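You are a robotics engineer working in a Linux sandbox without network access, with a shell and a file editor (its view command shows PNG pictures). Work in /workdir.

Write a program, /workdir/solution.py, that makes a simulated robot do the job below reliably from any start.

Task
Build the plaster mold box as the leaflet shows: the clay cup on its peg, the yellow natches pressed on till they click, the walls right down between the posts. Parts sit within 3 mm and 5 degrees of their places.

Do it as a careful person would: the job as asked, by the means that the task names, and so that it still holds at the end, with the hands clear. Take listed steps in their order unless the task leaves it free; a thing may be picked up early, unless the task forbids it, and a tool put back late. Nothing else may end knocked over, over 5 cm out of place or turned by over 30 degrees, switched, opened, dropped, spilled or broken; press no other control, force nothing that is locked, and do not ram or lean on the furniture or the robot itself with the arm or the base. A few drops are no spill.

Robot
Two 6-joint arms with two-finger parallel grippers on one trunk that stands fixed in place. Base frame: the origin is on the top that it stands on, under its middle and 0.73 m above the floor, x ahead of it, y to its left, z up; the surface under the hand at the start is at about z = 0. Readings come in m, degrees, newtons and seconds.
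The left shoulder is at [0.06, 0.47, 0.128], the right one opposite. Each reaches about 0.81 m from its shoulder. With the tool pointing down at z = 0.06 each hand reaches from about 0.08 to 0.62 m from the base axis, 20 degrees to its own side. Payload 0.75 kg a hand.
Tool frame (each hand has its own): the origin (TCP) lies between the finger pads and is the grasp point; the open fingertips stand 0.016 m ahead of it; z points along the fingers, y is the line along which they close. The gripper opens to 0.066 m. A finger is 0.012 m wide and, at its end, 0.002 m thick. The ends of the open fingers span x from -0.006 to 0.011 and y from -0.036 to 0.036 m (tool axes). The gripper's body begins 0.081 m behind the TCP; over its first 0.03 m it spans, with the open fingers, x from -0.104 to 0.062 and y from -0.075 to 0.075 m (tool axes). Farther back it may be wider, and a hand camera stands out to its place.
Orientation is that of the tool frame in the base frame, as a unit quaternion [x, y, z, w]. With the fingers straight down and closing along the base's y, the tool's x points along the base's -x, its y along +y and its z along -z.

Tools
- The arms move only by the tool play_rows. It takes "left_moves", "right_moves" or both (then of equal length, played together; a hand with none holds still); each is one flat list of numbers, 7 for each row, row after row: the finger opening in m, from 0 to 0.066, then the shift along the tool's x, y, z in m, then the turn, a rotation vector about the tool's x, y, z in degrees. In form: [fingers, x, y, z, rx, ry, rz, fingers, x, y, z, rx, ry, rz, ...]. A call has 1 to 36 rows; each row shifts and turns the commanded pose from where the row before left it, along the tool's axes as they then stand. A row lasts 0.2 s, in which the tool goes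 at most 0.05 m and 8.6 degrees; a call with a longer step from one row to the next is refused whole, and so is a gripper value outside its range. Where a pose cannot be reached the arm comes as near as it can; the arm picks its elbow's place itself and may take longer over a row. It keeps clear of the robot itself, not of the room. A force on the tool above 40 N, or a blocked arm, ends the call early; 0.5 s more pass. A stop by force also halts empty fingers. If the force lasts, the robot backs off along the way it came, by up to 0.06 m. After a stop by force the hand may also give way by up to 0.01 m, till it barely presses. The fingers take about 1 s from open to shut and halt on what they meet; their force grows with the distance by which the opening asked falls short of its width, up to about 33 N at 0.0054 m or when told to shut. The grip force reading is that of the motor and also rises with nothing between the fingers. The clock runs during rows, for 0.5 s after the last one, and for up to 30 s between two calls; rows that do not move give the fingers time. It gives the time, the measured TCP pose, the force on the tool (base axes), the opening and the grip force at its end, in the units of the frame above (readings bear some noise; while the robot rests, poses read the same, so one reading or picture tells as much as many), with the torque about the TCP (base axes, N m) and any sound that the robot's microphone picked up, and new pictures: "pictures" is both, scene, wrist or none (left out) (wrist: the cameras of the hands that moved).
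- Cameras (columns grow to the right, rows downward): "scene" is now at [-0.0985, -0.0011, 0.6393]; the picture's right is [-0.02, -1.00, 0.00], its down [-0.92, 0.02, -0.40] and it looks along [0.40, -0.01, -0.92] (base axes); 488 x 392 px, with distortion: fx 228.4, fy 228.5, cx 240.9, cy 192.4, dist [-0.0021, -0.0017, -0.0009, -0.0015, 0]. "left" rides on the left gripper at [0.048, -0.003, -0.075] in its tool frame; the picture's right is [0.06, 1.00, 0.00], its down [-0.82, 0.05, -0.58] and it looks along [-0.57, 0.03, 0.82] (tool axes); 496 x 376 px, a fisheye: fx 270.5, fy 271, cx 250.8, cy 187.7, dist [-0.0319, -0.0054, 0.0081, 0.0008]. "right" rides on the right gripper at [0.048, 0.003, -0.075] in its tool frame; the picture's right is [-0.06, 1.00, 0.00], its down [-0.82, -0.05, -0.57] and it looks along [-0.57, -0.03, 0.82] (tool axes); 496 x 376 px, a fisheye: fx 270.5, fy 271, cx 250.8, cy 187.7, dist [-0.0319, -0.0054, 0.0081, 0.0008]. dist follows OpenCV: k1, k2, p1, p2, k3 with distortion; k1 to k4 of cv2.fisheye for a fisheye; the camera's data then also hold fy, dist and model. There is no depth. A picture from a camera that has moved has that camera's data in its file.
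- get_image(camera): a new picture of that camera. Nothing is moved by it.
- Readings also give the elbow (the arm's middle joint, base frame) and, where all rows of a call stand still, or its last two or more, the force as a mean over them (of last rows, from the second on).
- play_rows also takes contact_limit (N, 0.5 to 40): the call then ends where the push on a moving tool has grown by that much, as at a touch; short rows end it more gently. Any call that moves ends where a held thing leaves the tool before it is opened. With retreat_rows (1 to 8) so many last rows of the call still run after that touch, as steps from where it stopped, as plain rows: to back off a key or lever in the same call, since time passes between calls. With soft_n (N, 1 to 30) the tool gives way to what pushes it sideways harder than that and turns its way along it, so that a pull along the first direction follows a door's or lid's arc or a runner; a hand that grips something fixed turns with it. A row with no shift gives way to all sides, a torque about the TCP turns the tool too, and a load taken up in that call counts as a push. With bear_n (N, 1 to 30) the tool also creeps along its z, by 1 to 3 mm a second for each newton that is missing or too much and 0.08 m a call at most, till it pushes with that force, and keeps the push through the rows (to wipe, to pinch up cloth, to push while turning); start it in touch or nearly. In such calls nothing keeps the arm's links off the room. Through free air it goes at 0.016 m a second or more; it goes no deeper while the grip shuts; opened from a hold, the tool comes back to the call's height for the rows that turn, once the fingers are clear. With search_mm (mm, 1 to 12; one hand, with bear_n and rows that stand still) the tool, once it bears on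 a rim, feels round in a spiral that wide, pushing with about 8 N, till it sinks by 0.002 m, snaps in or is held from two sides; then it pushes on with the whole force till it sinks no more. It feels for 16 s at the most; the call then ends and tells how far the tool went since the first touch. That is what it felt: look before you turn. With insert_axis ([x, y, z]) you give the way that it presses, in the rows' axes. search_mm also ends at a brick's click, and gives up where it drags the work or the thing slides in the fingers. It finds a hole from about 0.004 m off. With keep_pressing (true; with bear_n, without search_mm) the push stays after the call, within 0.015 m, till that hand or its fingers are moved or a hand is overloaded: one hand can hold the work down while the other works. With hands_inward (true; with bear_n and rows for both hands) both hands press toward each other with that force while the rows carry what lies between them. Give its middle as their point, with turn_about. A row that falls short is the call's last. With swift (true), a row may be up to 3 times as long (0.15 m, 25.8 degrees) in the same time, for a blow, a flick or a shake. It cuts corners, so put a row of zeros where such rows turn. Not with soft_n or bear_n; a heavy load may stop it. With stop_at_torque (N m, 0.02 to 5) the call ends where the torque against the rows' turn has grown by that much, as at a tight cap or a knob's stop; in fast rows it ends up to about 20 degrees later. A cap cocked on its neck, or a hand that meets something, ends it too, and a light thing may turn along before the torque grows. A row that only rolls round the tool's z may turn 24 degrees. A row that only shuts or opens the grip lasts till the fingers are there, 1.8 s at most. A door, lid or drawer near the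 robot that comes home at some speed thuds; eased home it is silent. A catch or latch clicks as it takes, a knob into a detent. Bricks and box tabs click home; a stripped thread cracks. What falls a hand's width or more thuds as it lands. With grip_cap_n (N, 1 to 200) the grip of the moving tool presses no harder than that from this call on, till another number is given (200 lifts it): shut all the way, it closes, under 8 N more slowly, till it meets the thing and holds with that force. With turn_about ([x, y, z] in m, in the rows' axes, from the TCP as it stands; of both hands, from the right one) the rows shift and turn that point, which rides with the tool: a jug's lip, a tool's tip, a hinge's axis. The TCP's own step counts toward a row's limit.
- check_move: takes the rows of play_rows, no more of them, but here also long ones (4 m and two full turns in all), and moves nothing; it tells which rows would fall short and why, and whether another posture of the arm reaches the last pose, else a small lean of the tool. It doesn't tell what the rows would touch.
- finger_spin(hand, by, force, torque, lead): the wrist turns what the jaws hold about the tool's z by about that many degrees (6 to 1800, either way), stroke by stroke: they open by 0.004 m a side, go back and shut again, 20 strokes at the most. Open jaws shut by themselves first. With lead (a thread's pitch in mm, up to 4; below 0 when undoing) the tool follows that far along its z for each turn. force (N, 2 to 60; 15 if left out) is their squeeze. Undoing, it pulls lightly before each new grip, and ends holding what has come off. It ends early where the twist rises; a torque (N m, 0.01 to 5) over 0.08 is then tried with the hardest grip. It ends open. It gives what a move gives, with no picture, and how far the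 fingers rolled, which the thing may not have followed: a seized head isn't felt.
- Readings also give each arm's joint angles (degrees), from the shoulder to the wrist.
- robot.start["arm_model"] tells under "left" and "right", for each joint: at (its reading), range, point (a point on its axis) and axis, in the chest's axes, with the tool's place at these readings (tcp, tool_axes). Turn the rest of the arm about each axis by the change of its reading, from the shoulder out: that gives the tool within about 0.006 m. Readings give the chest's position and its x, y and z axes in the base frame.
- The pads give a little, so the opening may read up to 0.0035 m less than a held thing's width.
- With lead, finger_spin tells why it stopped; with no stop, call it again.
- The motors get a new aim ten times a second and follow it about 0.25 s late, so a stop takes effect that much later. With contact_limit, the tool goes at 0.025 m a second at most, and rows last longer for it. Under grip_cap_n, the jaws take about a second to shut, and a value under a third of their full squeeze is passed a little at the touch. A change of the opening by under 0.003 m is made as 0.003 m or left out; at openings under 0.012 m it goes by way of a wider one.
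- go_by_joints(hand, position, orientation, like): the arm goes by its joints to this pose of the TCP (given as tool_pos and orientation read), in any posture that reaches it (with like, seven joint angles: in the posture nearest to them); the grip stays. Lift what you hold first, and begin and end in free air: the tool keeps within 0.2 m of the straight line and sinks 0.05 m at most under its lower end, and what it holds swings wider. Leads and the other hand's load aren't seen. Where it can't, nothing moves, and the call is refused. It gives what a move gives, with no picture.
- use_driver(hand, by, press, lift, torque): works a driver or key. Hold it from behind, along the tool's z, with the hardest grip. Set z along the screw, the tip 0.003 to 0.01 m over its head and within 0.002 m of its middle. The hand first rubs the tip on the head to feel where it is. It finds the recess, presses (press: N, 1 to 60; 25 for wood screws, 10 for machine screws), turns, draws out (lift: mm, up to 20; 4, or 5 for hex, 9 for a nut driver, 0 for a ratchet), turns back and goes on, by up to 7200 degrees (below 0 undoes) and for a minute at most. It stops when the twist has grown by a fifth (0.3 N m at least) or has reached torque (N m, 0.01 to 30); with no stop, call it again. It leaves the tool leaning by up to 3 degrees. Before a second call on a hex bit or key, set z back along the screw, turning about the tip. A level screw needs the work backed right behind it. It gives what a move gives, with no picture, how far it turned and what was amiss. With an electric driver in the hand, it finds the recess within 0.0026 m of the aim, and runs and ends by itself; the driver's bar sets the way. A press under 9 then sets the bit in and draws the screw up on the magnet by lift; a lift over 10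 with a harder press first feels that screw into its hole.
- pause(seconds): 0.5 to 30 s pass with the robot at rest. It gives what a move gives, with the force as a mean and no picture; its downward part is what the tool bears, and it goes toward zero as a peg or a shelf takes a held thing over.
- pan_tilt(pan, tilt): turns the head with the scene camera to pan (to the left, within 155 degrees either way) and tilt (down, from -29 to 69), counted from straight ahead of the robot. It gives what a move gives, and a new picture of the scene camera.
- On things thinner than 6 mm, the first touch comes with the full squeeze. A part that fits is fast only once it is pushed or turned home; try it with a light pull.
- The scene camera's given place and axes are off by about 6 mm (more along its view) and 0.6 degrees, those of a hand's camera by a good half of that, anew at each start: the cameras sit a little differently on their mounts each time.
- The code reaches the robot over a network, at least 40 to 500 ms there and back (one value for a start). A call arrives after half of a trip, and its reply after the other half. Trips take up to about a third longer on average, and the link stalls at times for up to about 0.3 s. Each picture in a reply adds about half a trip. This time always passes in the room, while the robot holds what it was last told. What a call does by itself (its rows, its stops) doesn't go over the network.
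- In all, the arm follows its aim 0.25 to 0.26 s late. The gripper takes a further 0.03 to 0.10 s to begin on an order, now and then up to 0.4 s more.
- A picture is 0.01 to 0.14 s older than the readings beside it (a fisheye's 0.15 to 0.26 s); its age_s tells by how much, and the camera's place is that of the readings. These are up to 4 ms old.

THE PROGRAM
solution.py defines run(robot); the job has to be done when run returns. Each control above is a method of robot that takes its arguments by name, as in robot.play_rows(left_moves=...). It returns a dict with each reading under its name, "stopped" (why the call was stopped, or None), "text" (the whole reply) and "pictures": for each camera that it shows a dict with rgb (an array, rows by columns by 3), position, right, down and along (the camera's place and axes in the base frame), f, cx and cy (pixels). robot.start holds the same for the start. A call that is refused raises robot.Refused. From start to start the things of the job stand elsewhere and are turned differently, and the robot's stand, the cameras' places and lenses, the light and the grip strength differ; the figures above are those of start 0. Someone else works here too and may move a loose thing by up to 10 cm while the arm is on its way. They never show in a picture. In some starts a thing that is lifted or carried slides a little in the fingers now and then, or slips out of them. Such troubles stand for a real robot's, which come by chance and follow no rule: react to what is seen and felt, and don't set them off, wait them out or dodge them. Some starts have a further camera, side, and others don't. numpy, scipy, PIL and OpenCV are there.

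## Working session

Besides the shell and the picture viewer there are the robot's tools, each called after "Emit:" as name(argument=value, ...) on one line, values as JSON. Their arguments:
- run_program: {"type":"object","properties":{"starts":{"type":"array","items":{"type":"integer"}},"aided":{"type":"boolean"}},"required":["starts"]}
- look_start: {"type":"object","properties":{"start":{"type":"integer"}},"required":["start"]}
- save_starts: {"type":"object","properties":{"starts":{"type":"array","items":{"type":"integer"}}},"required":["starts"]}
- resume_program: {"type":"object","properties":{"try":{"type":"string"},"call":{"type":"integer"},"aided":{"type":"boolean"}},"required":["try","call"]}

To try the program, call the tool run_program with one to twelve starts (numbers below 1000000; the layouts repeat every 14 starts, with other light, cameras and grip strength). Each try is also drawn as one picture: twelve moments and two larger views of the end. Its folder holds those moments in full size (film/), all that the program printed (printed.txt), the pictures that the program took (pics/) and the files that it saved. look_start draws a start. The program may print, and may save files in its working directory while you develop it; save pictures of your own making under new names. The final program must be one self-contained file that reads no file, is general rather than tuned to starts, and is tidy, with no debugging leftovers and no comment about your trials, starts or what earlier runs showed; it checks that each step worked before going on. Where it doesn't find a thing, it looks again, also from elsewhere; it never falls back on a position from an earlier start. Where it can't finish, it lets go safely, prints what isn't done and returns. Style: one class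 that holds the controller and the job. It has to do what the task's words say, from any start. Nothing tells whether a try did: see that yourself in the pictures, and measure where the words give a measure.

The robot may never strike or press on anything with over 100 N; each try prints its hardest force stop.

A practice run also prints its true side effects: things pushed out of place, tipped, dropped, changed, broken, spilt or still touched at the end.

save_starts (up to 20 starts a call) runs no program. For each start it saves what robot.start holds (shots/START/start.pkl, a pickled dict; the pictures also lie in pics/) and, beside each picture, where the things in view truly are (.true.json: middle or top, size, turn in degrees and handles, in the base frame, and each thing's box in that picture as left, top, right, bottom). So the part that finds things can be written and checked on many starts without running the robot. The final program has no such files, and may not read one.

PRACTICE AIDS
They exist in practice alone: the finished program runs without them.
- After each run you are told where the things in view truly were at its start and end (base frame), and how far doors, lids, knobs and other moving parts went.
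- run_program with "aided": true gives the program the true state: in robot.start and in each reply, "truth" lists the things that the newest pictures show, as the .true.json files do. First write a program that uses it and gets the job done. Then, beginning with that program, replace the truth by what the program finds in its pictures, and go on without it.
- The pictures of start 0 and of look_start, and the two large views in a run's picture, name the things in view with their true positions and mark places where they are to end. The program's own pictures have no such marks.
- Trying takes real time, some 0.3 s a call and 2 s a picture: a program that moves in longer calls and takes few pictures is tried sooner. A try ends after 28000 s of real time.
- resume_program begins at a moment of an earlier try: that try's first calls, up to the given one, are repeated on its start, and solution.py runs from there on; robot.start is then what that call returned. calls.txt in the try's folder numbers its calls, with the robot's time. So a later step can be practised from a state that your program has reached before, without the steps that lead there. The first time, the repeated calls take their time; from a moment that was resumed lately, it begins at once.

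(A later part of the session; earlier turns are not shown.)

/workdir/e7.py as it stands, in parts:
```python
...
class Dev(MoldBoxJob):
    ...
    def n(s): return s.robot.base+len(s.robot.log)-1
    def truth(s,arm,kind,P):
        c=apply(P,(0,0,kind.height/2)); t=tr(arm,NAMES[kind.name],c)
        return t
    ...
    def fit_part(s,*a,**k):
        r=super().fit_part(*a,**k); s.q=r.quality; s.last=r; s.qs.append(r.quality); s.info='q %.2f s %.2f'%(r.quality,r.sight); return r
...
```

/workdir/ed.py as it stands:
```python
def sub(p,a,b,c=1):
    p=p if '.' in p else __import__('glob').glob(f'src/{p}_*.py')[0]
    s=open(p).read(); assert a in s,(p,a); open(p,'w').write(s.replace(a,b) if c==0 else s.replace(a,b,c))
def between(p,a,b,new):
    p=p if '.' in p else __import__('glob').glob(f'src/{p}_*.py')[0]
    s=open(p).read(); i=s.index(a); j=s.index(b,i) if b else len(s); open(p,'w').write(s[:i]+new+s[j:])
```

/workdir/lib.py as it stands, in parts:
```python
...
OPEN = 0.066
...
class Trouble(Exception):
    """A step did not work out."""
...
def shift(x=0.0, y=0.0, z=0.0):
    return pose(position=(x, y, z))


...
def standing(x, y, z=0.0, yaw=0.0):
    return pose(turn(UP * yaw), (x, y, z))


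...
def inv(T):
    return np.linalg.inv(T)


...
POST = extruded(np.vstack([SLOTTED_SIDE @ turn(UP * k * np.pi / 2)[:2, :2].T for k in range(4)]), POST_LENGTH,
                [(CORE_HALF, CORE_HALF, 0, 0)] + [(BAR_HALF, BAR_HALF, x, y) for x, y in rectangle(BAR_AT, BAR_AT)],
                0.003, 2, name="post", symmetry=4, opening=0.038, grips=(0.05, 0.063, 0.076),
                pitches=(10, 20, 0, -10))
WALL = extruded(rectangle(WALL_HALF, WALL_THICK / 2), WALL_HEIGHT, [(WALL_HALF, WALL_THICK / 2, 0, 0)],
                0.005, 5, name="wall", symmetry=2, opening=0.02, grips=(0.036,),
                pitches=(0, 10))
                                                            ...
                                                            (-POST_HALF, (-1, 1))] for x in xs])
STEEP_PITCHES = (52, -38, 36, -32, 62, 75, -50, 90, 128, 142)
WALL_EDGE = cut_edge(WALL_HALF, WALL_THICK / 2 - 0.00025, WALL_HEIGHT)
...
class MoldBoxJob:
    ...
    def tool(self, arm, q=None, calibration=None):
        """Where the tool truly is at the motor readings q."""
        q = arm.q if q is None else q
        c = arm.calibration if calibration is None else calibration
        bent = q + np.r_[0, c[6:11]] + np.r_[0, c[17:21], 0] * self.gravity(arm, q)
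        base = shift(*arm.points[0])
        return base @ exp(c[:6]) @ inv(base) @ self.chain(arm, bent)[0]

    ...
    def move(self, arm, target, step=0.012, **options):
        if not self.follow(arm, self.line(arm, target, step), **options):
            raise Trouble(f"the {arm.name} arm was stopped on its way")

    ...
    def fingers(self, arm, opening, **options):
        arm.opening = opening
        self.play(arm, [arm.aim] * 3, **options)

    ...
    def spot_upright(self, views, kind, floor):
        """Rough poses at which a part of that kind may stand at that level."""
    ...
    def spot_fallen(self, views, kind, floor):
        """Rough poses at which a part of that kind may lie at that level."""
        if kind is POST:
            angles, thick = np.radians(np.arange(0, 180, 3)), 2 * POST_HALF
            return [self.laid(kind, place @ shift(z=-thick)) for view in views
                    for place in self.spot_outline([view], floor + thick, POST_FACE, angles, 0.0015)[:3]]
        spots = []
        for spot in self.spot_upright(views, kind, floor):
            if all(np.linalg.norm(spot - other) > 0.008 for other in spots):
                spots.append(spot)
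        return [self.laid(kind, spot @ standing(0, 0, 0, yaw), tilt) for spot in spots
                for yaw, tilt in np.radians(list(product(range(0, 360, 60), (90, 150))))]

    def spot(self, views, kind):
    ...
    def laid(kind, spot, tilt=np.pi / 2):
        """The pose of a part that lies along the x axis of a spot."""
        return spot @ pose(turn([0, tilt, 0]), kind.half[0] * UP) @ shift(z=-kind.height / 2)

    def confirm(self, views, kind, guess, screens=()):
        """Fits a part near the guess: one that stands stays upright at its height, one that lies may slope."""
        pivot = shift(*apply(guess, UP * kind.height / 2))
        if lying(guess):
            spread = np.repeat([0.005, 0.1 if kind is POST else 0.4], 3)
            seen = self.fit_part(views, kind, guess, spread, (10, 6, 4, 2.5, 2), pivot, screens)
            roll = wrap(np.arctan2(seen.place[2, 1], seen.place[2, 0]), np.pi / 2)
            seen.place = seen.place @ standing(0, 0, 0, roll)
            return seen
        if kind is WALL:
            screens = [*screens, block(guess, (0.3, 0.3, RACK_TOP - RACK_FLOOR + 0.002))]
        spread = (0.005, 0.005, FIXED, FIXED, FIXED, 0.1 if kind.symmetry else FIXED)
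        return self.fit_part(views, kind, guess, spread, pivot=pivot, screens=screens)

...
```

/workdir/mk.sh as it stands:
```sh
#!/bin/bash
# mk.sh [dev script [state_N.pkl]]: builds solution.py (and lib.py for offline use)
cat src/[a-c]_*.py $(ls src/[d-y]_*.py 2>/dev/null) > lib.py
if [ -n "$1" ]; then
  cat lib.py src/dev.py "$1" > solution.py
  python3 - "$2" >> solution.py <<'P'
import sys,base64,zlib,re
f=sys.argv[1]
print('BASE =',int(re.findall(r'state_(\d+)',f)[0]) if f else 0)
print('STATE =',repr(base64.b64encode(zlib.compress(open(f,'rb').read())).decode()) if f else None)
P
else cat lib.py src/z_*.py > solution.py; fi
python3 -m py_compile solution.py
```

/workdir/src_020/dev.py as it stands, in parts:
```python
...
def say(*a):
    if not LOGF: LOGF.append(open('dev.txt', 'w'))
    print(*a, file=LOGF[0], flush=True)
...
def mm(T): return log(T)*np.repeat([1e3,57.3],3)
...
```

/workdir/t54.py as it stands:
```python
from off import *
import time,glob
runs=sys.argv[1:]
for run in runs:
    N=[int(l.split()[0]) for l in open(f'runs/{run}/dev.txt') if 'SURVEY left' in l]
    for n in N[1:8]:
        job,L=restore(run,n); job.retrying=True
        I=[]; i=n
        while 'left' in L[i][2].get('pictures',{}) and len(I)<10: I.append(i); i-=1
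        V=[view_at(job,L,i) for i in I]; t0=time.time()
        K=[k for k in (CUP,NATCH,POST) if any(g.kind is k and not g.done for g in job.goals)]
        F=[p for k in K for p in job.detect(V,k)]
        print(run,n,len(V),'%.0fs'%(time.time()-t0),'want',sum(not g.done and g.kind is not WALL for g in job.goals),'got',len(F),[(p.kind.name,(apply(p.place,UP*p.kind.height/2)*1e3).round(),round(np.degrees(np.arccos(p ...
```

```bash
cd /workdir && cat > /tmp/x.py <<'E'
from ed import *
sub('d','''        spots = []
        for spot in self.spot_upright(views, kind, floor):
            if all(np.linalg.norm(spot - other) > 0.008 for other in spots):
                spots.append(spot)
        return [self.laid(kind, spot @ standing(0, 0, 0, yaw), tilt) for spot in spots
                for yaw, tilt in np.radians(list(product(range(0, 360, 60), (90, 150))))]
''','''        spots = []
        for spot in self.spot_upright(views, kind, floor):
            if all(np.linalg.norm(spot - other.place) > 0.008 for other in spots):
                spots.append(self.confirm(views, kind, spot))
        return [self.laid(kind, spot.place @ standing(0, 0, 0, yaw), tilt) for spot in spots if 0.3 < spot.quality < 0.92
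                for yaw, tilt in np.radians(list(product(range(0, 360, 30), (90, 150))))]
''')
sub('d','''            seen = self.fit_part(views, kind, guess, spread, (10, 6, 4, 2.5, 2), pivot, screens)
''','''            seen = self.fit_part(views, kind, guess, spread, (10, 6, 4, 2.5, 2)[kind is not POST:], pivot, screens)
''')
E
PYTHONPATH=. python3 /tmp/x.py && ./mk.sh e7.py && time python3 t54.py 027_start55 027_start58 027_start41 027_start54 027_start57
```

```text
027_start55 53 5 7s want 8 got 8 []
027_start55 101 5 7s want 7 got 7 []
027_start55 147 5 7s want 6 got 6 []
027_start55 185 5 8s want 5 got 5 [('natch', array([ 82., 280.,  10.]), 84, np.float64(1.0))]
027_start55 230 2 3s want 5 got 4 [('natch', array([160.,  20.,  42.]), 75, np.float64(0.9))]
027_start55 245 2 3s want 5 got 4 [('natch', array([160.,  14.,  36.]), 102, np.float64(0.96))]
027_start55 260 2 3s want 5 got 4 [('natch', array([157.,  14.,  38.]), 0, np.float64(0.88))]
027_start58 51 5 7s want 8 got 8 []
027_start58 91 5 7s want 7 got 7 []
027_start58 137 5 7s want 6 got 6 []
027_start58 176 5 8s want 5 got 5 [('natch', array([-20., 348.,   9.]), 161, np.float64(1.0))]
027_start58 189 5 9s want 5 got 5 [('natch', array([-19., 348.,   9.]), 160, np.float64(1.0))]
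027_start58 202 5 9s want 5 got 5 [('natch', array([-20., 348.,   9.]), 159, np.float64(1.0))]
027_start58 215 5 10s want 5 got 5 [('natch', array([-20., 348.,   9.]), 160, np.float64(0.96))]
027_start41 52 5 7s want 8 got 8 []
027_start41 97 5 8s want 7 got 7 []
027_start41 135 5 8s want 6 got 6 []
027_start41 155 5 8s want 6 got 6 []
027_start41 201 5 9s want 5 got 5 []
027_start41 243 5 7s want 4 got 4 []
027_start41 290 5 7s want 3 got 3 []
027_start54 51 5 8s want 8 got 8 []
027_start54 93 5 8s want 7 got 7 []
027_start54 133 5 9s want 6 got 6 []
027_start54 179 5 9s want 5 got 5 []
027_start54 230 5 7s want 4 got 4 []
027_start54 273 5 8s want 3 got 3 []
027_start57 53 5 8s want 8 got 8 []
027_start57 96 5 8s want 7 got 7 []
027_start57 137 5 9s want 6 got 6 []
027_start57 184 5 9s want 5 got 5 []
027_start57 230 5 7s want 4 got 4 []
027_start57 278 5 7s want 3 got 3 []
real	4m54.983s
user	4m52.354s
sys	0m1.084s
```

```bash
cd /workdir && cat e7.py > e9.py && cat >> e9.py <<'E'
class Dev(Dev):
    drops={'cup':0.07,'natch 1':0.05,'natch 2':0.06,'natch 3':0.075}
    fresh=False
    def mount(s,goal):
        if goal.kind is POST: raise Trouble('enough')
        s.h=s.drops.get(goal.name); super().mount(goal)
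    def pick(s,*a):
        s.fresh=True; super().pick(*a)
    def rise(s,arm):
        if s.fresh and arm.held:
            s.fresh=False; h,s.h=s.h,None
            if h:
                s.move(arm,shift(z=h)@s.tool(arm),learn=False); s.fingers(arm,min(arm.width+0.005,OPEN))
                if arm.held.kind is not WALL: s.move(arm,shift(z=0.03)@s.tool(arm),learn=False)
                s.fingers(arm,0.0,pictures='wrist')
                say(s.n(),'DROP',arm.held.kind.name,h,mm(arm.held.place)[:2].round(),s.truth(arm,arm.held.kind,arm.held.place))
        super().rise(arm)
E
./mk.sh e9.py
```

```text
(no output)
```

Emit:
run_program(starts=[54,55,57,58], aided=true)

```text
start 54: the program ran to its end; ended at 617 s after 214 calls; force stops 0; side effects: none; picture: runs/028_start54/film.png
truly, at the start (base frame, m): clay cup model middle [0.13, 0.201, 0.027], turned -102.0 degrees; corner post middle [0.25, 0.209, 0.049], turned -114.0 degrees; corner post middle [0.241, 0.26, 0.049], turned -114.0 degrees; corner post middle [0.213, 0.348, 0.049], turned -96.0 degrees; corner post middle [0.32, 0.43, 0.049], turned -68.0 degrees; cottle wall middle [0.192, -0.214, 0.05], turned -37.0 degrees; cottle wall middle [0.165, -0.251, 0.05], turned -37.0 degrees; cottle wall middle [0.137, -0.287, 0.05], turned -37.0 degrees; cottle wall middle [0.109, -0.324, 0.05], turned -37.0 degrees; yellow natch middle [0.021, 0.199, 0.01], turned 93.0 degrees; yellow natch middle [0.154, 0.345, 0.01], turned 102.0 degrees; yellow natch middle [-0.02, 0.334, 0.01], turned 123.0 degrees; totem leaflet middle [0.275, -0.701, 0.133], turned 0.0 degrees; glaze jar middle [0.645, -0.67, 0.053], turned 14.0 degrees; mold box leaflet middle [0.411, 0.106, 0.133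], turned -90.0 degrees; wall rack middle [0.151, -0.269, 0.012], turned -127.0 degrees
truly, at the end (base frame, m): clay cup model middle [0.174, 0.034, 0.055], turned -101.0 degrees; corner post middle [0.25, 0.209, 0.049], turned -114.0 degrees; corner post middle [0.241, 0.26, 0.049], turned -114.0 degrees; corner post middle [0.213, 0.348, 0.049], turned -96.0 degrees; corner post middle [0.32, 0.43, 0.049], turned -68.0 degrees; cottle wall middle [0.192, -0.214, 0.05], turned -37.0 degrees; cottle wall middle [0.165, -0.251, 0.05], turned -37.0 degrees; cottle wall middle [0.137, -0.287, 0.05], turned -37.0 degrees; cottle wall middle [0.109, -0.324, 0.05], turned -37.0 degrees; yellow natch middle [0.21, 0.069, 0.038], turned -124.0 degrees; yellow natch middle [0.138, 0.069, 0.038], turned -21.0 degrees; yellow natch middle [0.21, -0.003, 0.038], turned -159.0 degrees; wall rack middle [0.151, -0.269, 0.012], turned -127.0 degrees; mold box leaflet middle [0.411, 0.106, 0.133], turned -90.0 degrees; totem leaflet middle [0.275, -0.701, 0.133], turned 0.0 degrees; mold board middle [0.174, 0.033, 0.02], turned -90.0 degrees
Another attempt at the cup: the cup is not between the fingers.
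Another attempt at the natch 1: the natch is not between the fingers.
Another attempt at the natch 2: the natch is not between the fingers.
Another attempt at the natch 3: the natch is not between the fingers.
Giving up: enough.
Not done: far right post, near right post, far left post, near left post, left wall, far wall, near wall, right wall.

start 55: the program ran to its end; ended at 820 s after 260 calls; force stops 0; side effects: none; picture: runs/028_start55/film.png
truly, at the start (base frame, m): clay cup model middle [-0.001, 0.115, 0.027], turned -79.0 degrees; corner post middle [0.215, 0.138, 0.049], turned -79.0 degrees; corner post middle [0.233, 0.232, 0.049], turned -101.0 degrees; corner post middle [0.295, 0.184, 0.049], turned -73.0 degrees; corner post middle [0.225, 0.318, 0.049], turned -109.0 degrees; cottle wall middle [0.184, -0.212, 0.05], turned 4.0 degrees; cottle wall middle [0.187, -0.258, 0.05], turned 4.0 degrees; cottle wall middle [0.19, -0.303, 0.05], turned 4.0 degrees; cottle wall middle [0.193, -0.349, 0.05], turned 4.0 degrees; yellow natch middle [0.134, 0.234, 0.01], turned 122.0 degrees; yellow natch middle [0.161, 0.297, 0.01], turned 53.0 degrees; yellow natch middle [0.075, 0.336, 0.01], turned 70.0 degrees; mold box leaflet middle [0.42, -0.131, 0.133], turned -90.0 degrees; mold board middle [0.174, -0.017, 0.02], turned -90.0 degrees; wall rack middle [0.188, -0.281, 0.012], turned -86.0 degrees; kit box leaflet middle [0.648, 0.033, 0.133], turned 90.0 degrees
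truly, at the end (base frame, m): clay cup model middle [0.174, -0.018, 0.055], turned 90.0 degrees; corner post middle [0.215, 0.138, 0.049], turned -79.0 degrees; corner post middle [0.233, 0.232, 0.049], turned -101.0 degrees; corner post middle [0.295, 0.184, 0.049], turned -73.0 degrees; corner post middle [0.315, 0.383, 0.049], turned -109.0 degrees; cottle wall middle [0.184, -0.212, 0.05], turned 4.0 degrees; cottle wall middle [0.187, -0.258, 0.05], turned 4.0 degrees; cottle wall middle [0.19, -0.303, 0.05], turned 4.0 degrees; cottle wall middle [0.193, -0.349, 0.05], turned 4.0 degrees; yellow natch middle [0.21, 0.019, 0.038], turned -16.0 degrees; yellow natch middle [0.21, -0.053, 0.038], turned 26.0 degrees; yellow natch middle [0.121, 0.332, 0.011], turned 87.0 degrees; wall rack middle [0.188, -0.281, 0.012], turned -86.0 degrees; mold box leaflet middle [0.42, -0.131, 0.133], turned -90.0 degrees; mold board middle [0.174, -0.017, 0.02], turned -90.0 degrees; totem leaflet middle [0.275, -0.751, 0.133], turned 0.0 degrees
Another attempt at the cup: the cup is not between the fingers.
Another attempt at the natch 1: the natch is not between the fingers.
Another attempt at the natch 2: the natch is not between the fingers.
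Another attempt at the natch 3: the post is not between the fingers.
Another attempt at the natch 3: no natch was ready to be taken.
Another attempt at the natch 3: no natch was ready to be taken.
Another attempt at the natch 3: no natch was ready to be taken.
Another attempt at the natch 3: no natch was ready to be taken.
Another attempt at the natch 3: no natch was ready to be taken.
Another attempt at the natch 3: no natch was ready to be taken.
Another attempt at the natch 3: no natch was ready to be taken.
Giving up: the natch 3 could not be put in place.
Not done: natch 3, far right post, near right post, far left post, near left post, left wall, far wall, near wall, right wall.

start 57: the program ran to its end; ended at 558 s after 208 calls; force stops 0; side effects: none; picture: runs/028_start57/film.png
truly, at the start (base frame, m): clay cup model middle [0.022, 0.157, 0.027], turned -123.0 degrees; corner post middle [0.166, 0.209, 0.049], turned -115.0 degrees; corner post middle [0.246, 0.132, 0.049], turned -102.0 degrees; corner post middle [0.17, 0.257, 0.049], turned -79.0 degrees; corner post middle [0.317, 0.283, 0.049], turned -105.0 degrees; cottle wall middle [0.146, -0.193, 0.05], turned 2.0 degrees; cottle wall middle [0.147, -0.239, 0.05], turned 2.0 degrees; cottle wall middle [0.149, -0.285, 0.05], turned 2.0 degrees; cottle wall middle [0.151, -0.331, 0.05], turned 2.0 degrees; yellow natch middle [0.137, 0.147, 0.01], turned 116.0 degrees; yellow natch middle [0.16, 0.34, 0.01], turned 102.0 degrees; yellow natch middle [-0.003, 0.361, 0.01], turned 96.0 degrees; totem leaflet middle [0.275, -0.751, 0.133], turned 0.0 degrees; mold box leaflet middle [0.41, -0.146, 0.133], turned -97.0 degrees; wall rack middle [0.148, -0.262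, 0.012], turned -88.0 degrees; glaze jar middle [0.645, -0.72, 0.053], turned 14.0 degrees
truly, at the end (base frame, m): clay cup model middle [0.174, -0.016, 0.055], turned -105.0 degrees; corner post middle [0.166, 0.209, 0.049], turned -115.0 degrees; corner post middle [0.246, 0.132, 0.049], turned -102.0 degrees; corner post middle [0.17, 0.257, 0.049], turned -79.0 degrees; corner post middle [0.317, 0.283, 0.049], turned -105.0 degrees; cottle wall middle [0.146, -0.193, 0.05], turned 2.0 degrees; cottle wall middle [0.147, -0.239, 0.05], turned 2.0 degrees; cottle wall middle [0.149, -0.285, 0.05], turned 2.0 degrees; cottle wall middle [0.151, -0.331, 0.05], turned 2.0 degrees; yellow natch middle [0.21, -0.053, 0.038], turned 150.0 degrees; yellow natch middle [0.21, 0.019, 0.038], turned -178.0 degrees; yellow natch middle [0.138, 0.019, 0.038], turned 16.0 degrees; wall rack middle [0.148, -0.262, 0.012], turned -88.0 degrees; mold box leaflet middle [0.41, -0.146, 0.133], turned -97.0 degrees; mold board middle [0.174, -0.017, 0.02], turned -90.0 degrees; totem leaflet middle [0.275, -0.751, 0.133], turned 0.0 degrees
Another attempt at the cup: the cup is not between the fingers.
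Another attempt at the natch 1: the natch is not between the fingers.
Another attempt at the natch 2: the natch is not between the fingers.
Another attempt at the natch 3: the natch is not between the fingers.
Giving up: enough.
Not done: far right post, near right post, far left post, near left post, left wall, far wall, near wall, right wall.

start 58: the program ran to its end; ended at 576 s after 198 calls; force stops 0; side effects: none; picture: runs/028_start58/film.png
truly, at the start (base frame, m): clay cup model middle [0.056, 0.183, 0.027], turned -79.0 degrees; corner post middle [0.219, 0.119, 0.049], turned -69.0 degrees; corner post middle [0.265, 0.149, 0.049], turned -76.0 degrees; corner post middle [0.268, 0.269, 0.049], turned -88.0 degrees; corner post middle [0.21, 0.362, 0.049], turned -97.0 degrees; cottle wall middle [0.194, -0.18, 0.05], turned 1.0 degrees; cottle wall middle [0.195, -0.226, 0.05], turned 1.0 degrees; cottle wall middle [0.195, -0.272, 0.05], turned 1.0 degrees; cottle wall middle [0.196, -0.318, 0.05], turned 1.0 degrees; yellow natch middle [0.205, 0.218, 0.01], turned 111.0 degrees; yellow natch middle [0.019, 0.339, 0.01], turned 124.0 degrees; yellow natch middle [0.133, 0.258, 0.01], turned 105.0 degrees; totem leaflet middle [0.275, -0.751, 0.133], turned 0.0 degrees; wall rack middle [0.195, -0.249, 0.012], turned -89.0 degrees; glaze jar middle [0.645, -0.72, 0.053], turned 14.0 degrees; mold box leaflet middle [0.408, -0.083, 0.133], turned -91.0 degrees
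truly, at the end (base frame, m): clay cup model middle [0.174, -0.016, 0.055], turned -62.0 degrees; corner post middle [0.219, 0.119, 0.049], turned -69.0 degrees; corner post middle [0.265, 0.149, 0.049], turned -76.0 degrees; corner post middle [0.268, 0.269, 0.049], turned -88.0 degrees; corner post middle [0.21, 0.362, 0.049], turned -97.0 degrees; cottle wall middle [0.194, -0.18, 0.05], turned 1.0 degrees; cottle wall middle [0.195, -0.226, 0.05], turned 1.0 degrees; cottle wall middle [0.195, -0.272, 0.05], turned 1.0 degrees; cottle wall middle [0.196, -0.318, 0.05], turned 1.0 degrees; yellow natch middle [0.21, 0.019, 0.038], turned -120.0 degrees; yellow natch middle [0.138, 0.019, 0.038], turned 22.0 degrees; yellow natch middle [0.21, -0.053, 0.038], turned 137.0 degrees; wall rack middle [0.195, -0.249, 0.012], turned -89.0 degrees; mold box leaflet middle [0.408, -0.083, 0.133], turned -91.0 degrees; mold board middle [0.174, -0.017, 0.02], turned -90.0 degrees; totem leaflet middle [0.275, -0.751, 0.133], turned 0.0 degrees
Another attempt at the cup: the cup is not between the fingers.
Another attempt at the natch 1: the natch is not between the fingers.
Another attempt at the natch 2: the natch is not between the fingers.
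Another attempt at the natch 3: the natch is not between the fingers.
Giving up: enough.
Not done: far right post, near right post, far left post, near left post, left wall, far wall, near wall, right wall.
```

```bash
cd /workdir && for s in 54 55 57 58; do echo == $s; grep -n "DROP\|SURVEY\|TROUBLE\|CHOOSE\|PICK" runs/028_start$s/dev.txt | cut -c1-230; done
```

```text
== 54
1:31 SURVEY left [('cup', 127, 200), ('natch', -24, 333), ('natch', 18, 198), ('natch', 151, 345), ('post', 238, 261), ('post', 317, 431), ('post', 248, 209), ('post', 210, 348)]
3:33 PICK left cup [127. 200.   0. -75.] pitch -0 h 22 t 129.2
8:43 DROP cup 0.07 [128. 200.] [131, 200, 27, -101.0, 0]
10:44 TROUBLE Trouble('the cup is not between the fingers') []
11:51 SURVEY left [('cup', 128, 200), ('natch', -24, 334), ('natch', 17, 198), ('natch', 151, 345), ('post', 238, 261), ('post', 317, 431), ('post', 248, 209), ('post', 210, 348)]
12:53 PICK left cup [128. 200.   0. -75.] pitch -0 h 22 t 186.8
27:74 PICK left natch [ -24.  334.   -0. -120.] pitch -0 h 9 t 245.2
32:84 DROP natch 0.05 [-23. 333.] [-21, 333, 10, 125.0, 0]
34:85 TROUBLE Trouble('the natch is not between the fingers') []
35:92 SURVEY left [('natch', -25, 332), ('natch', 18, 198), ('natch', 151, 345), ('post', 238, 261), ('post', 317, 431), ('post', 248, 209), ('post', 210, 348)]
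36:94 PICK left natch [ -25.  332.   -0. -120.] pitch -0 h 9 t 304.1
50:112 PICK left natch [  18.  198.    0. -105.] pitch -0 h 9 t 360.6
55:122 DROP natch 0.06 [ 17. 199.] [22, 201, 10, 85.0, 0]
57:123 TROUBLE Trouble('the natch is not between the fingers') []
58:130 SURVEY left [('natch', 18, 199), ('natch', 151, 345), ('post', 248, 209), ('post', 317, 431), ('post', 238, 261), ('post', 210, 348)]
59:132 PICK left natch [  18.  199.   -0. -105.] pitch -0 h 9 t 416.6
73:155 CHOOSE 1 1 6 checks True 1.4s
74:155 PICK left natch [ 151.  345.    0. -120.] pitch -24 h 9 t 475.5
79:166 DROP natch 0.075 [150. 345.] [153, 345, 10, 111.0, 0]
81:167 TROUBLE Trouble('the natch is not between the fingers') []
82:174 SURVEY left [('natch', 150, 345), ('post', 238, 261), ('post', 317, 431), ('post', 210, 348), ('post', 248, 209)]
83:193 CHOOSE 1 1 19 checks True 2.0s
84:193 PICK left natch [ 150.  345.   -0. -105.] pitch -24 h 9 t 536.0
== 55
1:31 SURVEY left [('cup', -2, 114), ('natch', 162, 295), ('natch', 134, 233), ('natch', 75, 335), ('post', 227, 316), ('post', 215, 136), ('post', 233, 230), ('post', 296, 181)]
3:33 PICK left cup [ -2. 114.   0.  60.] pitch -0 h 22 t 121.3
8:45 DROP cup 0.07 [ -1. 115.] [-1, 115, 27, -76.0, 0]
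10:46 TROUBLE Trouble('the cup is not between the fingers') []
11:54 SURVEY left [('cup', -2, 114), ('natch', 162, 295), ('natch', 134, 233), ('natch', 75, 335), ('post', 226, 316), ('post', 234, 230), ('post', 215, 136), ('post', 296, 181)]
12:56 PICK left cup [ -2. 114.   0. 120.] pitch -0 h 22 t 187.6
27:81 PICK left natch [134. 233.  -0. -60.] pitch -0 h 9 t 255.7
32:92 DROP natch 0.05 [135. 234.] [161, 297, 10, 53.0, 0]
34:93 TROUBLE Trouble('the natch is not between the fingers') []
35:100 SURVEY left [('natch', 161, 295), ('natch', 207, 279), ('natch', 75, 335), ('post', 226, 316), ('post', 215, 135), ('post', 233, 230), ('post', 296, 181)]
36:102 PICK left natch [161. 295.   0. -15.] pitch -0 h 9 t 308.6
50:124 PICK left natch [ 75. 335.  -0. -90.] pitch -12 h 9 t 366.2
55:134 DROP natch 0.06 [ 77. 337.] [121, 332, 11, 87.0, 107]
57:135 TROUBLE Trouble('the natch is not between the fingers') []
58:142 SURVEY left [('natch', 207, 279), ('natch~', 122, 331, 11), ('post', 226, 316), ('post', 215, 136), ('post', 233, 230), ('post', 296, 181)]
59:144 PICK left natch [ 207.  279.    0. -165.] pitch -24 h 9 t 416.7
73:161 CHOOSE 1 1 0 checks False 0.0s
74:161 CHOOSE 1 12 0 checks False 0.1s
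75:163 PICK left post [226. 316.  -0. -20.] pitch 10 h 50 t 472.2
80:174 DROP post 0.075 [228. 316.] [225, 317, 49, -109.0, 0]
82:175 TROUBLE Trouble('the post is not between the fingers') []
83:182 SURVEY left [('natch~', 122, 331, 10), ('post', 226, 315), ('post', 215, 136), ('post', 233, 230), ('post', 296, 181)]
84:182 CHOOSE 1 1 0 checks False 0.0s
85:182 CHOOSE 1 12 0 checks False 0.1s
86:184 PICK left post [226. 315.  -0. -20.] pitch 10 h 50 t 528.5
95:202 TROUBLE Trouble('no natch was ready to be taken') []
96:208 SURVEY left [('natch~', 122, 330, 10), ('post', 215, 136), ('post', 233, 230), ('post', 317, 381), ('post', 296, 181)]
97:208 CHOOSE 1 1 0 checks False 0.0s
98:208 CHOOSE 1 12 0 checks False 0.1s
99:208 CHOOSE 0 12 0 checks False 0.0s
100:210 TROUBLE Trouble('no natch was ready to be taken') ["left hand would fall short: row 18, 19, 20, 21, 22, 23 (row 18: the arm would meet the robot's body; short by 0.011 m and 0.0 degrees; no clear posture reaches the last p
101:216 SURVEY left [('natch~', 122, 331, 10), ('post', 215, 136), ('post', 317, 381), ('post', 233, 229), ('post', 296, 181)]
102:216 CHOOSE 1 1 0 checks False 0.0s
103:216 CHOOSE 1 12 0 checks False 0.1s
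104:216 CHOOSE 0 12 0 checks False 0.0s
105:218 TROUBLE Trouble('no natch was ready to be taken') ["left hand would fall short: row 18, 19, 20, 21, 22, 23 (row 18: the arm would meet the robot's body; short by 0.01 m and 0.0 degrees; no clear posture reaches the last po
106:230 SURVEY left [('natch~', 122, 331, 10), ('post', 215, 136), ('post', 318, 381), ('post', 234, 230), ('post', 296, 181)]
107:230 CHOOSE 1 1 0 checks False 0.0s
108:230 CHOOSE 1 12 0 checks False 0.1s
109:230 CHOOSE 0 12 0 checks False 0.0s
110:232 TROUBLE Trouble('no natch was ready to be taken') ["left hand would fall short: row 18, 19, 20, 21, 22, 23 (row 18: the arm would meet the robot's body; short by 0.008 m and 0.0 degrees; no clear posture reaches the last p
111:238 SURVEY left [('natch~', 122, 331, 10), ('post', 215, 136), ('post', 317, 381), ('post', 233, 230), ('post', 296, 181)]
112:238 CHOOSE 1 1 0 checks False 0.0s
113:238 CHOOSE 1 12 0 checks False 0.1s
114:238 CHOOSE 0 12 0 checks False 0.0s
115:241 CHOOSE 1 24 3 checks False 1.1s
116:241 TROUBLE Trouble('no natch was ready to be taken') ["left hand would fall short: row 16, 17, 18, 19, 20 (row 16: the arm would meet the robot's body; short by 0.007 m and 0.0 degrees; no clear posture reaches the last pose 
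117:247 SURVEY left [('natch~', 122, 331, 10), ('post', 215, 136), ('post', 317, 381), ('post', 233, 230), ('post', 296, 181)]
118:247 CHOOSE 1 1 0 checks False 0.0s
119:247 CHOOSE 1 12 0 checks False 0.1s
120:247 CHOOSE 0 12 0 checks False 0.0s
121:249 TROUBLE Trouble('no natch was ready to be taken') ["left hand would fall short: row 18, 19, 20, 21, 22, 23 (row 18: the arm would meet the robot's body; short by 0.012 m and 0.0 degrees; no clear posture reaches the last p
122:255 SURVEY left [('natch~', 122, 331, 10), ('post', 233, 230), ('post', 317, 381), ('post', 215, 136), ('post', 296, 181)]
123:255 CHOOSE 1 1 0 checks False 0.0s
124:255 CHOOSE 1 12 0 checks False 0.1s
125:255 CHOOSE 0 12 0 checks False 0.0s
126:258 CHOOSE 1 24 3 checks False 1.1s
127:258 TROUBLE Trouble('no natch was ready to be taken') ["left hand would fall short: row 16, 17, 18, 19, 20 (row 16: the arm would meet the robot's body; short by 0.01 m and 0.0 degrees; no clear posture reaches the last pose f
== 57
1:31 SURVEY left [('cup', 16, 154), ('natch', -9, 359), ('natch', 154, 337), ('natch', 131, 144), ('post', 240, 128), ('post', 312, 280), ('post', 164, 254), ('post', 161, 207)]
3:33 PICK left cup [ 16. 154.   0. -75.] pitch -0 h 22 t 116.9
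8:45 DROP cup 0.07 [ 16. 155.] [22, 159, 27, -120.0, 0]
10:46 TROUBLE Trouble('the cup is not between the fingers') []
11:53 SURVEY left [('cup', 17, 157), ('natch', -8, 359), ('natch', 155, 337), ('natch', 131, 144), ('post', 165, 254), ('post', 241, 129), ('post', 161, 207), ('post', 312, 280)]
12:55 PICK left cup [ 17. 157.   0. -90.] pitch -0 h 22 t 171.5
27:75 PICK left natch [131. 144.   0. -75.] pitch -0 h 9 t 222.9
32:86 DROP natch 0.05 [131. 145.] [137, 146, 10, 124.0, 0]
34:87 TROUBLE Trouble('the natch is not between the fingers') []
35:94 SURVEY left [('natch', -8, 359), ('natch', 155, 337), ('natch', 131, 143), ('post', 161, 207), ('post', 165, 255), ('post', 241, 129), ('post', 312, 280)]
36:96 PICK left natch [131. 143.   0. -75.] pitch -0 h 9 t 273.8
50:120 PICK left natch [155. 337.   0. -45.] pitch -0 h 9 t 330.5
55:132 DROP natch 0.06 [155. 337.] [167, 344, 10, 98.0, 0]
57:133 TROUBLE Trouble('the natch is not between the fingers') []
58:140 SURVEY left [('natch', -8, 359), ('natch', 161, 341), ('post', 241, 128), ('post', 161, 207), ('post', 164, 254), ('post', 312, 280)]
59:142 PICK left natch [161. 341.   0. -45.] pitch -0 h 9 t 382.6
73:166 PICK left natch [  -8.  359.    0. -120.] pitch -12 h 9 t 440.5
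78:178 DROP natch 0.075 [ -7. 359.] [-8, 363, 10, 104.0, 0]
80:179 TROUBLE Trouble('the natch is not between the fingers') []
81:186 SURVEY left [('natch', -14, 361), ('post', 164, 254), ('post', 240, 129), ('post', 312, 280), ('post', 161, 207)]
82:188 PICK left natch [ -14.  361.    0. -120.] pitch -12 h 9 t 494.8
== 58
1:31 SURVEY left [('cup', 56, 182), ('natch', 205, 219), ('natch', 132, 258), ('natch', 17, 338), ('post', 209, 363), ('post', 268, 270), ('post', 220, 119), ('post', 266, 150)]
3:33 PICK left cup [ 56. 182.   0. -90.] pitch -0 h 22 t 121.4
8:43 DROP cup 0.07 [ 57. 183.] [57, 184, 27, -77.0, 0]
10:44 TROUBLE Trouble('the cup is not between the fingers') []
11:51 SURVEY left [('cup', 56, 183), ('natch', 17, 338), ('natch', 131, 258), ('natch', 205, 218), ('post', 220, 119), ('post', 266, 149), ('post', 268, 270), ('post', 209, 363)]
12:53 PICK left cup [ 56. 183.   0. -90.] pitch -0 h 22 t 176.1
27:73 PICK left natch [131. 258.   0. -75.] pitch -0 h 9 t 230.0
32:83 DROP natch 0.05 [133. 258.] [139, 259, 10, 106.0, 0]
34:84 TROUBLE Trouble('the natch is not between the fingers') []
35:91 SURVEY left [('natch', 17, 338), ('natch', 205, 218), ('natch', 138, 259), ('post', 209, 363), ('post', 220, 119), ('post', 268, 270), ('post', 266, 149)]
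36:93 PICK left natch [138. 259.   0. -75.] pitch -0 h 9 t 282.0
50:111 PICK left natch [205. 218.   0. -90.] pitch -0 h 9 t 333.9
55:122 DROP natch 0.06 [206. 219.] [206, 217, 10, 100.0, 0]
57:123 TROUBLE Trouble('the natch is not between the fingers') []
58:130 SURVEY left [('natch', 206, 218), ('natch', 17, 338), ('post', 209, 363), ('post', 220, 119), ('post', 268, 270), ('post', 266, 150)]
59:132 PICK left natch [206. 218.   0. -90.] pitch -0 h 9 t 386.4
73:156 PICK left natch [  17.  338.    0. -105.] pitch -12 h 9 t 450.1
78:168 DROP natch 0.075 [ 18. 338.] [10, 341, 10, 114.0, 0]
80:169 TROUBLE Trouble('the natch is not between the fingers') []
81:176 SURVEY left [('natch', 8, 340), ('post', 209, 363), ('post', 220, 119), ('post', 266, 149), ('post', 268, 270)]
82:178 PICK left natch [   8.  340.    0. -120.] pitch -12 h 9 t 507.6
```

```bash
cd /workdir && ls runs/028_start55/*.pkl && cat > /tmp/x.py <<'E'
from ed import *
sub('a','STEEP_PITCHES = (52, -38, 36, -32, 62, 75, -50, 90, 128, 142)','STEEP_PITCHES = (52, -38, 36, -32, 62, 75, -50, 90, -90, 110, -110, 128, 142)')
E
PYTHONPATH=. python3 /tmp/x.py; cat e7.py > e10.py; cat >> e10.py <<'E'
class Dev(Dev):
    def mount(s,goal):
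        if goal.kind is POST: raise Trouble('enough')
        super().mount(goal)
    def passable(s,arm,place,hold):
        r=super().passable(arm,place,hold); T=place@inv(hold); say(s.n(),'      passable',r,(place[:3,3]*1e3).round(),'z',T[:3,2].round(2),'x',T[:3,0].round(2)); return r
E
./mk.sh e10.py runs/028_start55/state_159.pkl
```

```text
runs/028_start55/log.pkl
runs/028_start55/state_122.pkl
runs/028_start55/state_161.pkl
runs/028_start55/state_260.pkl
runs/028_start55/state_31.pkl
runs/028_start55/state_79.pklTraceback (most recent call last):
  File "<stdin>", line 4, in <module>
FileNotFoundError: [Errno 2] No such file or directory: 'runs/028_start55/state_159.pkl'
```

```bash
cd /workdir && ./mk.sh e10.py runs/028_start55/state_161.pkl
```

```text
(no output)
```

Emit:
resume_program(try="028_start55", call=161, aided=true)

```text
start 55: the program ran to its end; ended at 742 s after 123 calls; force stops 0; side effects: none; picture: runs/029_start55/film.png
truly, at the start (base frame, m): clay cup model middle [-0.001, 0.115, 0.027], turned -79.0 degrees; corner post middle [0.215, 0.138, 0.049], turned -79.0 degrees; corner post middle [0.233, 0.232, 0.049], turned -101.0 degrees; corner post middle [0.295, 0.184, 0.049], turned -73.0 degrees; corner post middle [0.225, 0.318, 0.049], turned -109.0 degrees; cottle wall middle [0.184, -0.212, 0.05], turned 4.0 degrees; cottle wall middle [0.187, -0.258, 0.05], turned 4.0 degrees; cottle wall middle [0.19, -0.303, 0.05], turned 4.0 degrees; cottle wall middle [0.193, -0.349, 0.05], turned 4.0 degrees; yellow natch middle [0.134, 0.234, 0.01], turned 122.0 degrees; yellow natch middle [0.161, 0.297, 0.01], turned 53.0 degrees; yellow natch middle [0.075, 0.336, 0.01], turned 70.0 degrees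; mold box leaflet middle [0.42, -0.131, 0.133], turned -90.0 degrees; mold board middle [0.174, -0.017, 0.02], turned -90.0 degrees; wall rack middle [0.188, -0.281, 0.012], turned -86.0 degrees; kit box leaflet middle [0.648, 0.033, 0.133], turned 90.0 degrees
truly, at the end (base frame, m): clay cup model middle [0.174, -0.018, 0.055], turned 90.0 degrees; corner post middle [0.215, 0.138, 0.049], turned -79.0 degrees; corner post middle [0.233, 0.232, 0.049], turned -101.0 degrees; corner post middle [0.295, 0.184, 0.049], turned -73.0 degrees; corner post middle [0.24, 0.456, 0.012], turned -160.0 degrees; cottle wall middle [0.184, -0.212, 0.05], turned 4.0 degrees; cottle wall middle [0.187, -0.258, 0.05], turned 4.0 degrees; cottle wall middle [0.19, -0.303, 0.05], turned 4.0 degrees; cottle wall middle [0.193, -0.349, 0.05], turned 4.0 degrees; yellow natch middle [0.21, 0.019, 0.038], turned -16.0 degrees; yellow natch middle [0.21, -0.053, 0.038], turned 26.0 degrees; yellow natch middle [0.121, 0.332, 0.011], turned 87.0 degrees; wall rack middle [0.188, -0.281, 0.012], turned -86.0 degrees; mold box leaflet middle [0.42, -0.131, 0.133], turned -90.0 degrees; mold board middle [0.174, -0.017, 0.02], turned -90.0 degrees; totem leaflet middle [0.275, -0.751, 0.133], turned 0.0 degrees
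Another attempt at the natch 3: the left arm was stopped on its way.
Another attempt at the natch 3: no natch was ready to be taken.
Another attempt at the natch 3: no natch was ready to be taken.
Another attempt at the natch 3: no natch was ready to be taken.
Another attempt at the natch 3: no natch was ready to be taken.
Another attempt at the natch 3: no natch was ready to be taken.
Another attempt at the natch 3: no natch was ready to be taken.
Another attempt at the natch 3: no natch was ready to be taken.
Giving up: the natch 3 could not be put in place.
Not done: natch 3, far right post, near right post, far left post, near left post, left wall, far wall, near wall, right wall.
```

```bash
cd /workdir && cut -c1-330 runs/029_start55/dev.txt | head -70
```

```text
161 CHOOSE 1 1 0 checks False 0.0s
161 CHOOSE 1 12 0 checks False 0.2s
162       passable True [226. 316.  -0.] z [ 0.16 -0.06 -0.98] x [-0.92  0.34 -0.17]
163       passable True [320. 380.   0.] z [ 0.16 -0.06 -0.98] x [-0.93  0.34 -0.17]
163 PICK left post [226. 316.  -0. -20.] pitch 10 h 50 t 472.2
165    recheck [ 0.2 -0.3  1.4] q 1.00 s 1.00
166    recheck [ 0.4  0.4 -0.2] q 0.94 s 1.00
169    carried 3 [-0.6 -0.5 -0.1 -0.1  0.2 -0.3]
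170    hold [ 0.8  0.4 -0.   0.1 -0.4 -0.1] q 0.81 w 0.0234 at   [225, 318, 49, -109.0, 0]
171    hold [-0.1  0.  -0.1  0.   0.1 -0. ] q 0.81 w 0.0234 at   [226, 318, 174, -109.0, 0]
171    hold [ 0.  0. -0. -0.  0.  0.] q 0.81 w 0.0234 at   [226, 318, 174, -109.0, 0]
172       passable True [320. 380.   0.] z [ 0.16 -0.06 -0.99] x [-0.93  0.34 -0.17]
173 TROUBLE Trouble('the left arm was stopped on its way') ['heard: thud', 'stopped in row 8 (left hand): the held thing left the tool; the commanded pose is now the measured one']
174    HOLD LOST w 0.0 [] [240, 456, 12, -160.0, 90]
181 SURVEY left [('natch~', 122, 330, 11), ('post', 215, 136), ('post', 233, 230), ('post~', 241, 455, 12), ('post', 295, 181)]
181 CHOOSE 1 1 0 checks False 0.0s
181 CHOOSE 1 12 0 checks False 0.2s
181 CHOOSE 0 12 0 checks False 0.0s
182       passable False [132. 330.  14.] z [-0.06  0.25 -0.97] x [-1.   -0.03  0.05]
183       passable False [132. 330.  14.] z [-0.06  0.25 -0.97] x [ 1.    0.03 -0.05]
184       passable False [132. 330.  14.] z [-0.36  0.22 -0.9 ] x [ 0.93  0.11 -0.35]
185       passable False [132. 330.  14.] z [ 0.29  0.24 -0.93] x [-0.96  0.05 -0.28]
186       passable False [132. 330.  14.] z [-0.06  0.   -1.  ] x [-1.    0.06  0.06]
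187       passable False [132. 330.  14.] z [-0.58  0.03 -0.81] x [ 0.81 -0.05 -0.58]
188       passable False [132. 330.  14.] z [-0.37  0.02 -0.93] x [ 0.93 -0.05 -0.37]
189       passable False [132. 330.  14.] z [ 0.29  0.24 -0.93] x [ 0.96 -0.05  0.28]
190       passable False [132. 330.  14.] z [-0.06  0.   -1.  ] x [ 1.   -0.06 -0.06]
191       passable False [132. 330.  14.] z [-0.09 -0.24 -0.97] x [-0.99  0.14  0.05]
191 CHOOSE 1 24 10 checks False 3.0s
191 TROUBLE Trouble('no natch was ready to be taken') ["left hand would fall short: row 13, 14, 15, 16, 17, 18, 19 (row 13: the arm would meet the robot's body; short by 0.01 m and 0.0 degrees; no clear posture reaches the last pose from here)"]
197 SURVEY left [('natch~', 122, 330, 10), ('post', 215, 136), ('post', 233, 230), ('post~', 242, 454, 12), ('post', 296, 181)]
197 CHOOSE 1 1 0 checks False 0.0s
197 CHOOSE 1 12 0 checks False 0.2s
197 CHOOSE 0 12 0 checks False 0.0s
198       passable False [132. 330.  13.] z [-0.03  0.24 -0.97] x [-1.   -0.04  0.02]
199       passable False [132. 330.  13.] z [-0.34  0.22 -0.92] x [ 0.94  0.11 -0.32]
200       passable False [132. 330.  13.] z [-0.03  0.24 -0.97] x [ 1.    0.04 -0.02]
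201       passable False [132. 330.  13.] z [ 0.32  0.24 -0.92] x [-0.95  0.05 -0.31]
202       passable False [132. 330.  13.] z [-0.55  0.03 -0.83] x [ 0.83 -0.04 -0.55]
203       passable False [132. 330.  13.] z [-0.34  0.02 -0.94] x [ 0.94 -0.05 -0.34]
204       passable False [132. 330.  13.] z [ 0.32  0.24 -0.92] x [ 0.95 -0.05  0.31]
205       passable False [132. 330.  13.] z [-0.03  0.   -1.  ] x [-1.    0.05  0.03]
206       passable False [132. 330.  13.] z [-0.03  0.   -1.  ] x [ 1.   -0.05 -0.03]
207       passable False [132. 330.  13.] z [-0.05 -0.24 -0.97] x [-0.99  0.14  0.02]
207 CHOOSE 1 24 10 checks False 3.0s
207 TROUBLE Trouble('no natch was ready to be taken') ["left hand would fall short: row 13, 14, 15, 16, 17, 18, 19 (row 13: the arm would meet the robot's body; short by 0.01 m and 0.0 degrees; no clear posture reaches the last pose from here)"]
213 SURVEY left [('natch~', 122, 330, 11), ('post', 215, 136), ('post', 233, 230), ('post~', 242, 454, 13), ('post', 296, 181)]
213 CHOOSE 1 1 0 checks False 0.0s
213 CHOOSE 1 12 0 checks False 0.2s
213 CHOOSE 0 12 0 checks False 0.0s
214       passable False [132. 329.  13.] z [-0.05  0.25 -0.97] x [-1.    0.02  0.06]
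215       passable False [132. 329.  13.] z [-0.05  0.25 -0.97] x [ 1.   -0.02 -0.06]
216       passable False [132. 329.  13.] z [-0.35  0.25 -0.9 ] x [ 0.93  0.06 -0.35]
217       passable False [132. 329.  13.] z [-0.07  0.01 -1.  ] x [-0.99  0.11  0.07]
218       passable False [132. 329.  13.] z [ 0.3   0.23 -0.93] x [-0.95  0.11 -0.28]
219       passable False [132. 329.  13.] z [-0.58  0.07 -0.81] x [ 0.81 -0.09 -0.59]
220       passable False [132. 329.  13.] z [-0.37  0.04 -0.93] x [ 0.92 -0.1  -0.37]
221       passable False [132. 329.  13.] z [ 0.3   0.23 -0.93] x [ 0.95 -0.11  0.28]
222       passable False [132. 329.  13.] z [-0.07  0.01 -1.  ] x [ 0.99 -0.11 -0.07]
223       passable False [132. 329.  13.] z [-0.1  -0.23 -0.97] x [-0.98  0.2   0.06]
223 CHOOSE 1 24 10 checks False 2.9s
223 TROUBLE Trouble('no natch was ready to be taken') ["left hand would fall short: row 13, 14, 15, 16, 17, 18, 19 (row 13: the arm would meet the robot's body; short by 0.009 m and 0.0 degrees; no clear posture reaches the last pose from here)"]
229 SURVEY left [('natch~', 122, 331, 10), ('post', 215, 136), ('post', 233, 230), ('post~', 242, 455, 12), ('post', 296, 181)]
229 CHOOSE 1 1 0 checks False 0.0s
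229 CHOOSE 1 12 0 checks False 0.2s
229 CHOOSE 0 12 0 checks False 0.0s
230       passable False [131. 330.  13.] z [-0.02  0.25 -0.97] x [-1.   -0.01  0.01]
231       passable False [131. 330.  13.] z [-0.02  0.25 -0.97] x [ 1.    0.01 -0.01]
232       passable False [131. 330.  13.] z [-0.55  0.04 -0.84] x [ 0.83 -0.06 -0.55]
233       passable False [131. 330.  13.] z [-0.02  0.   -1.  ] x [-1.    0.07  0.02]
```

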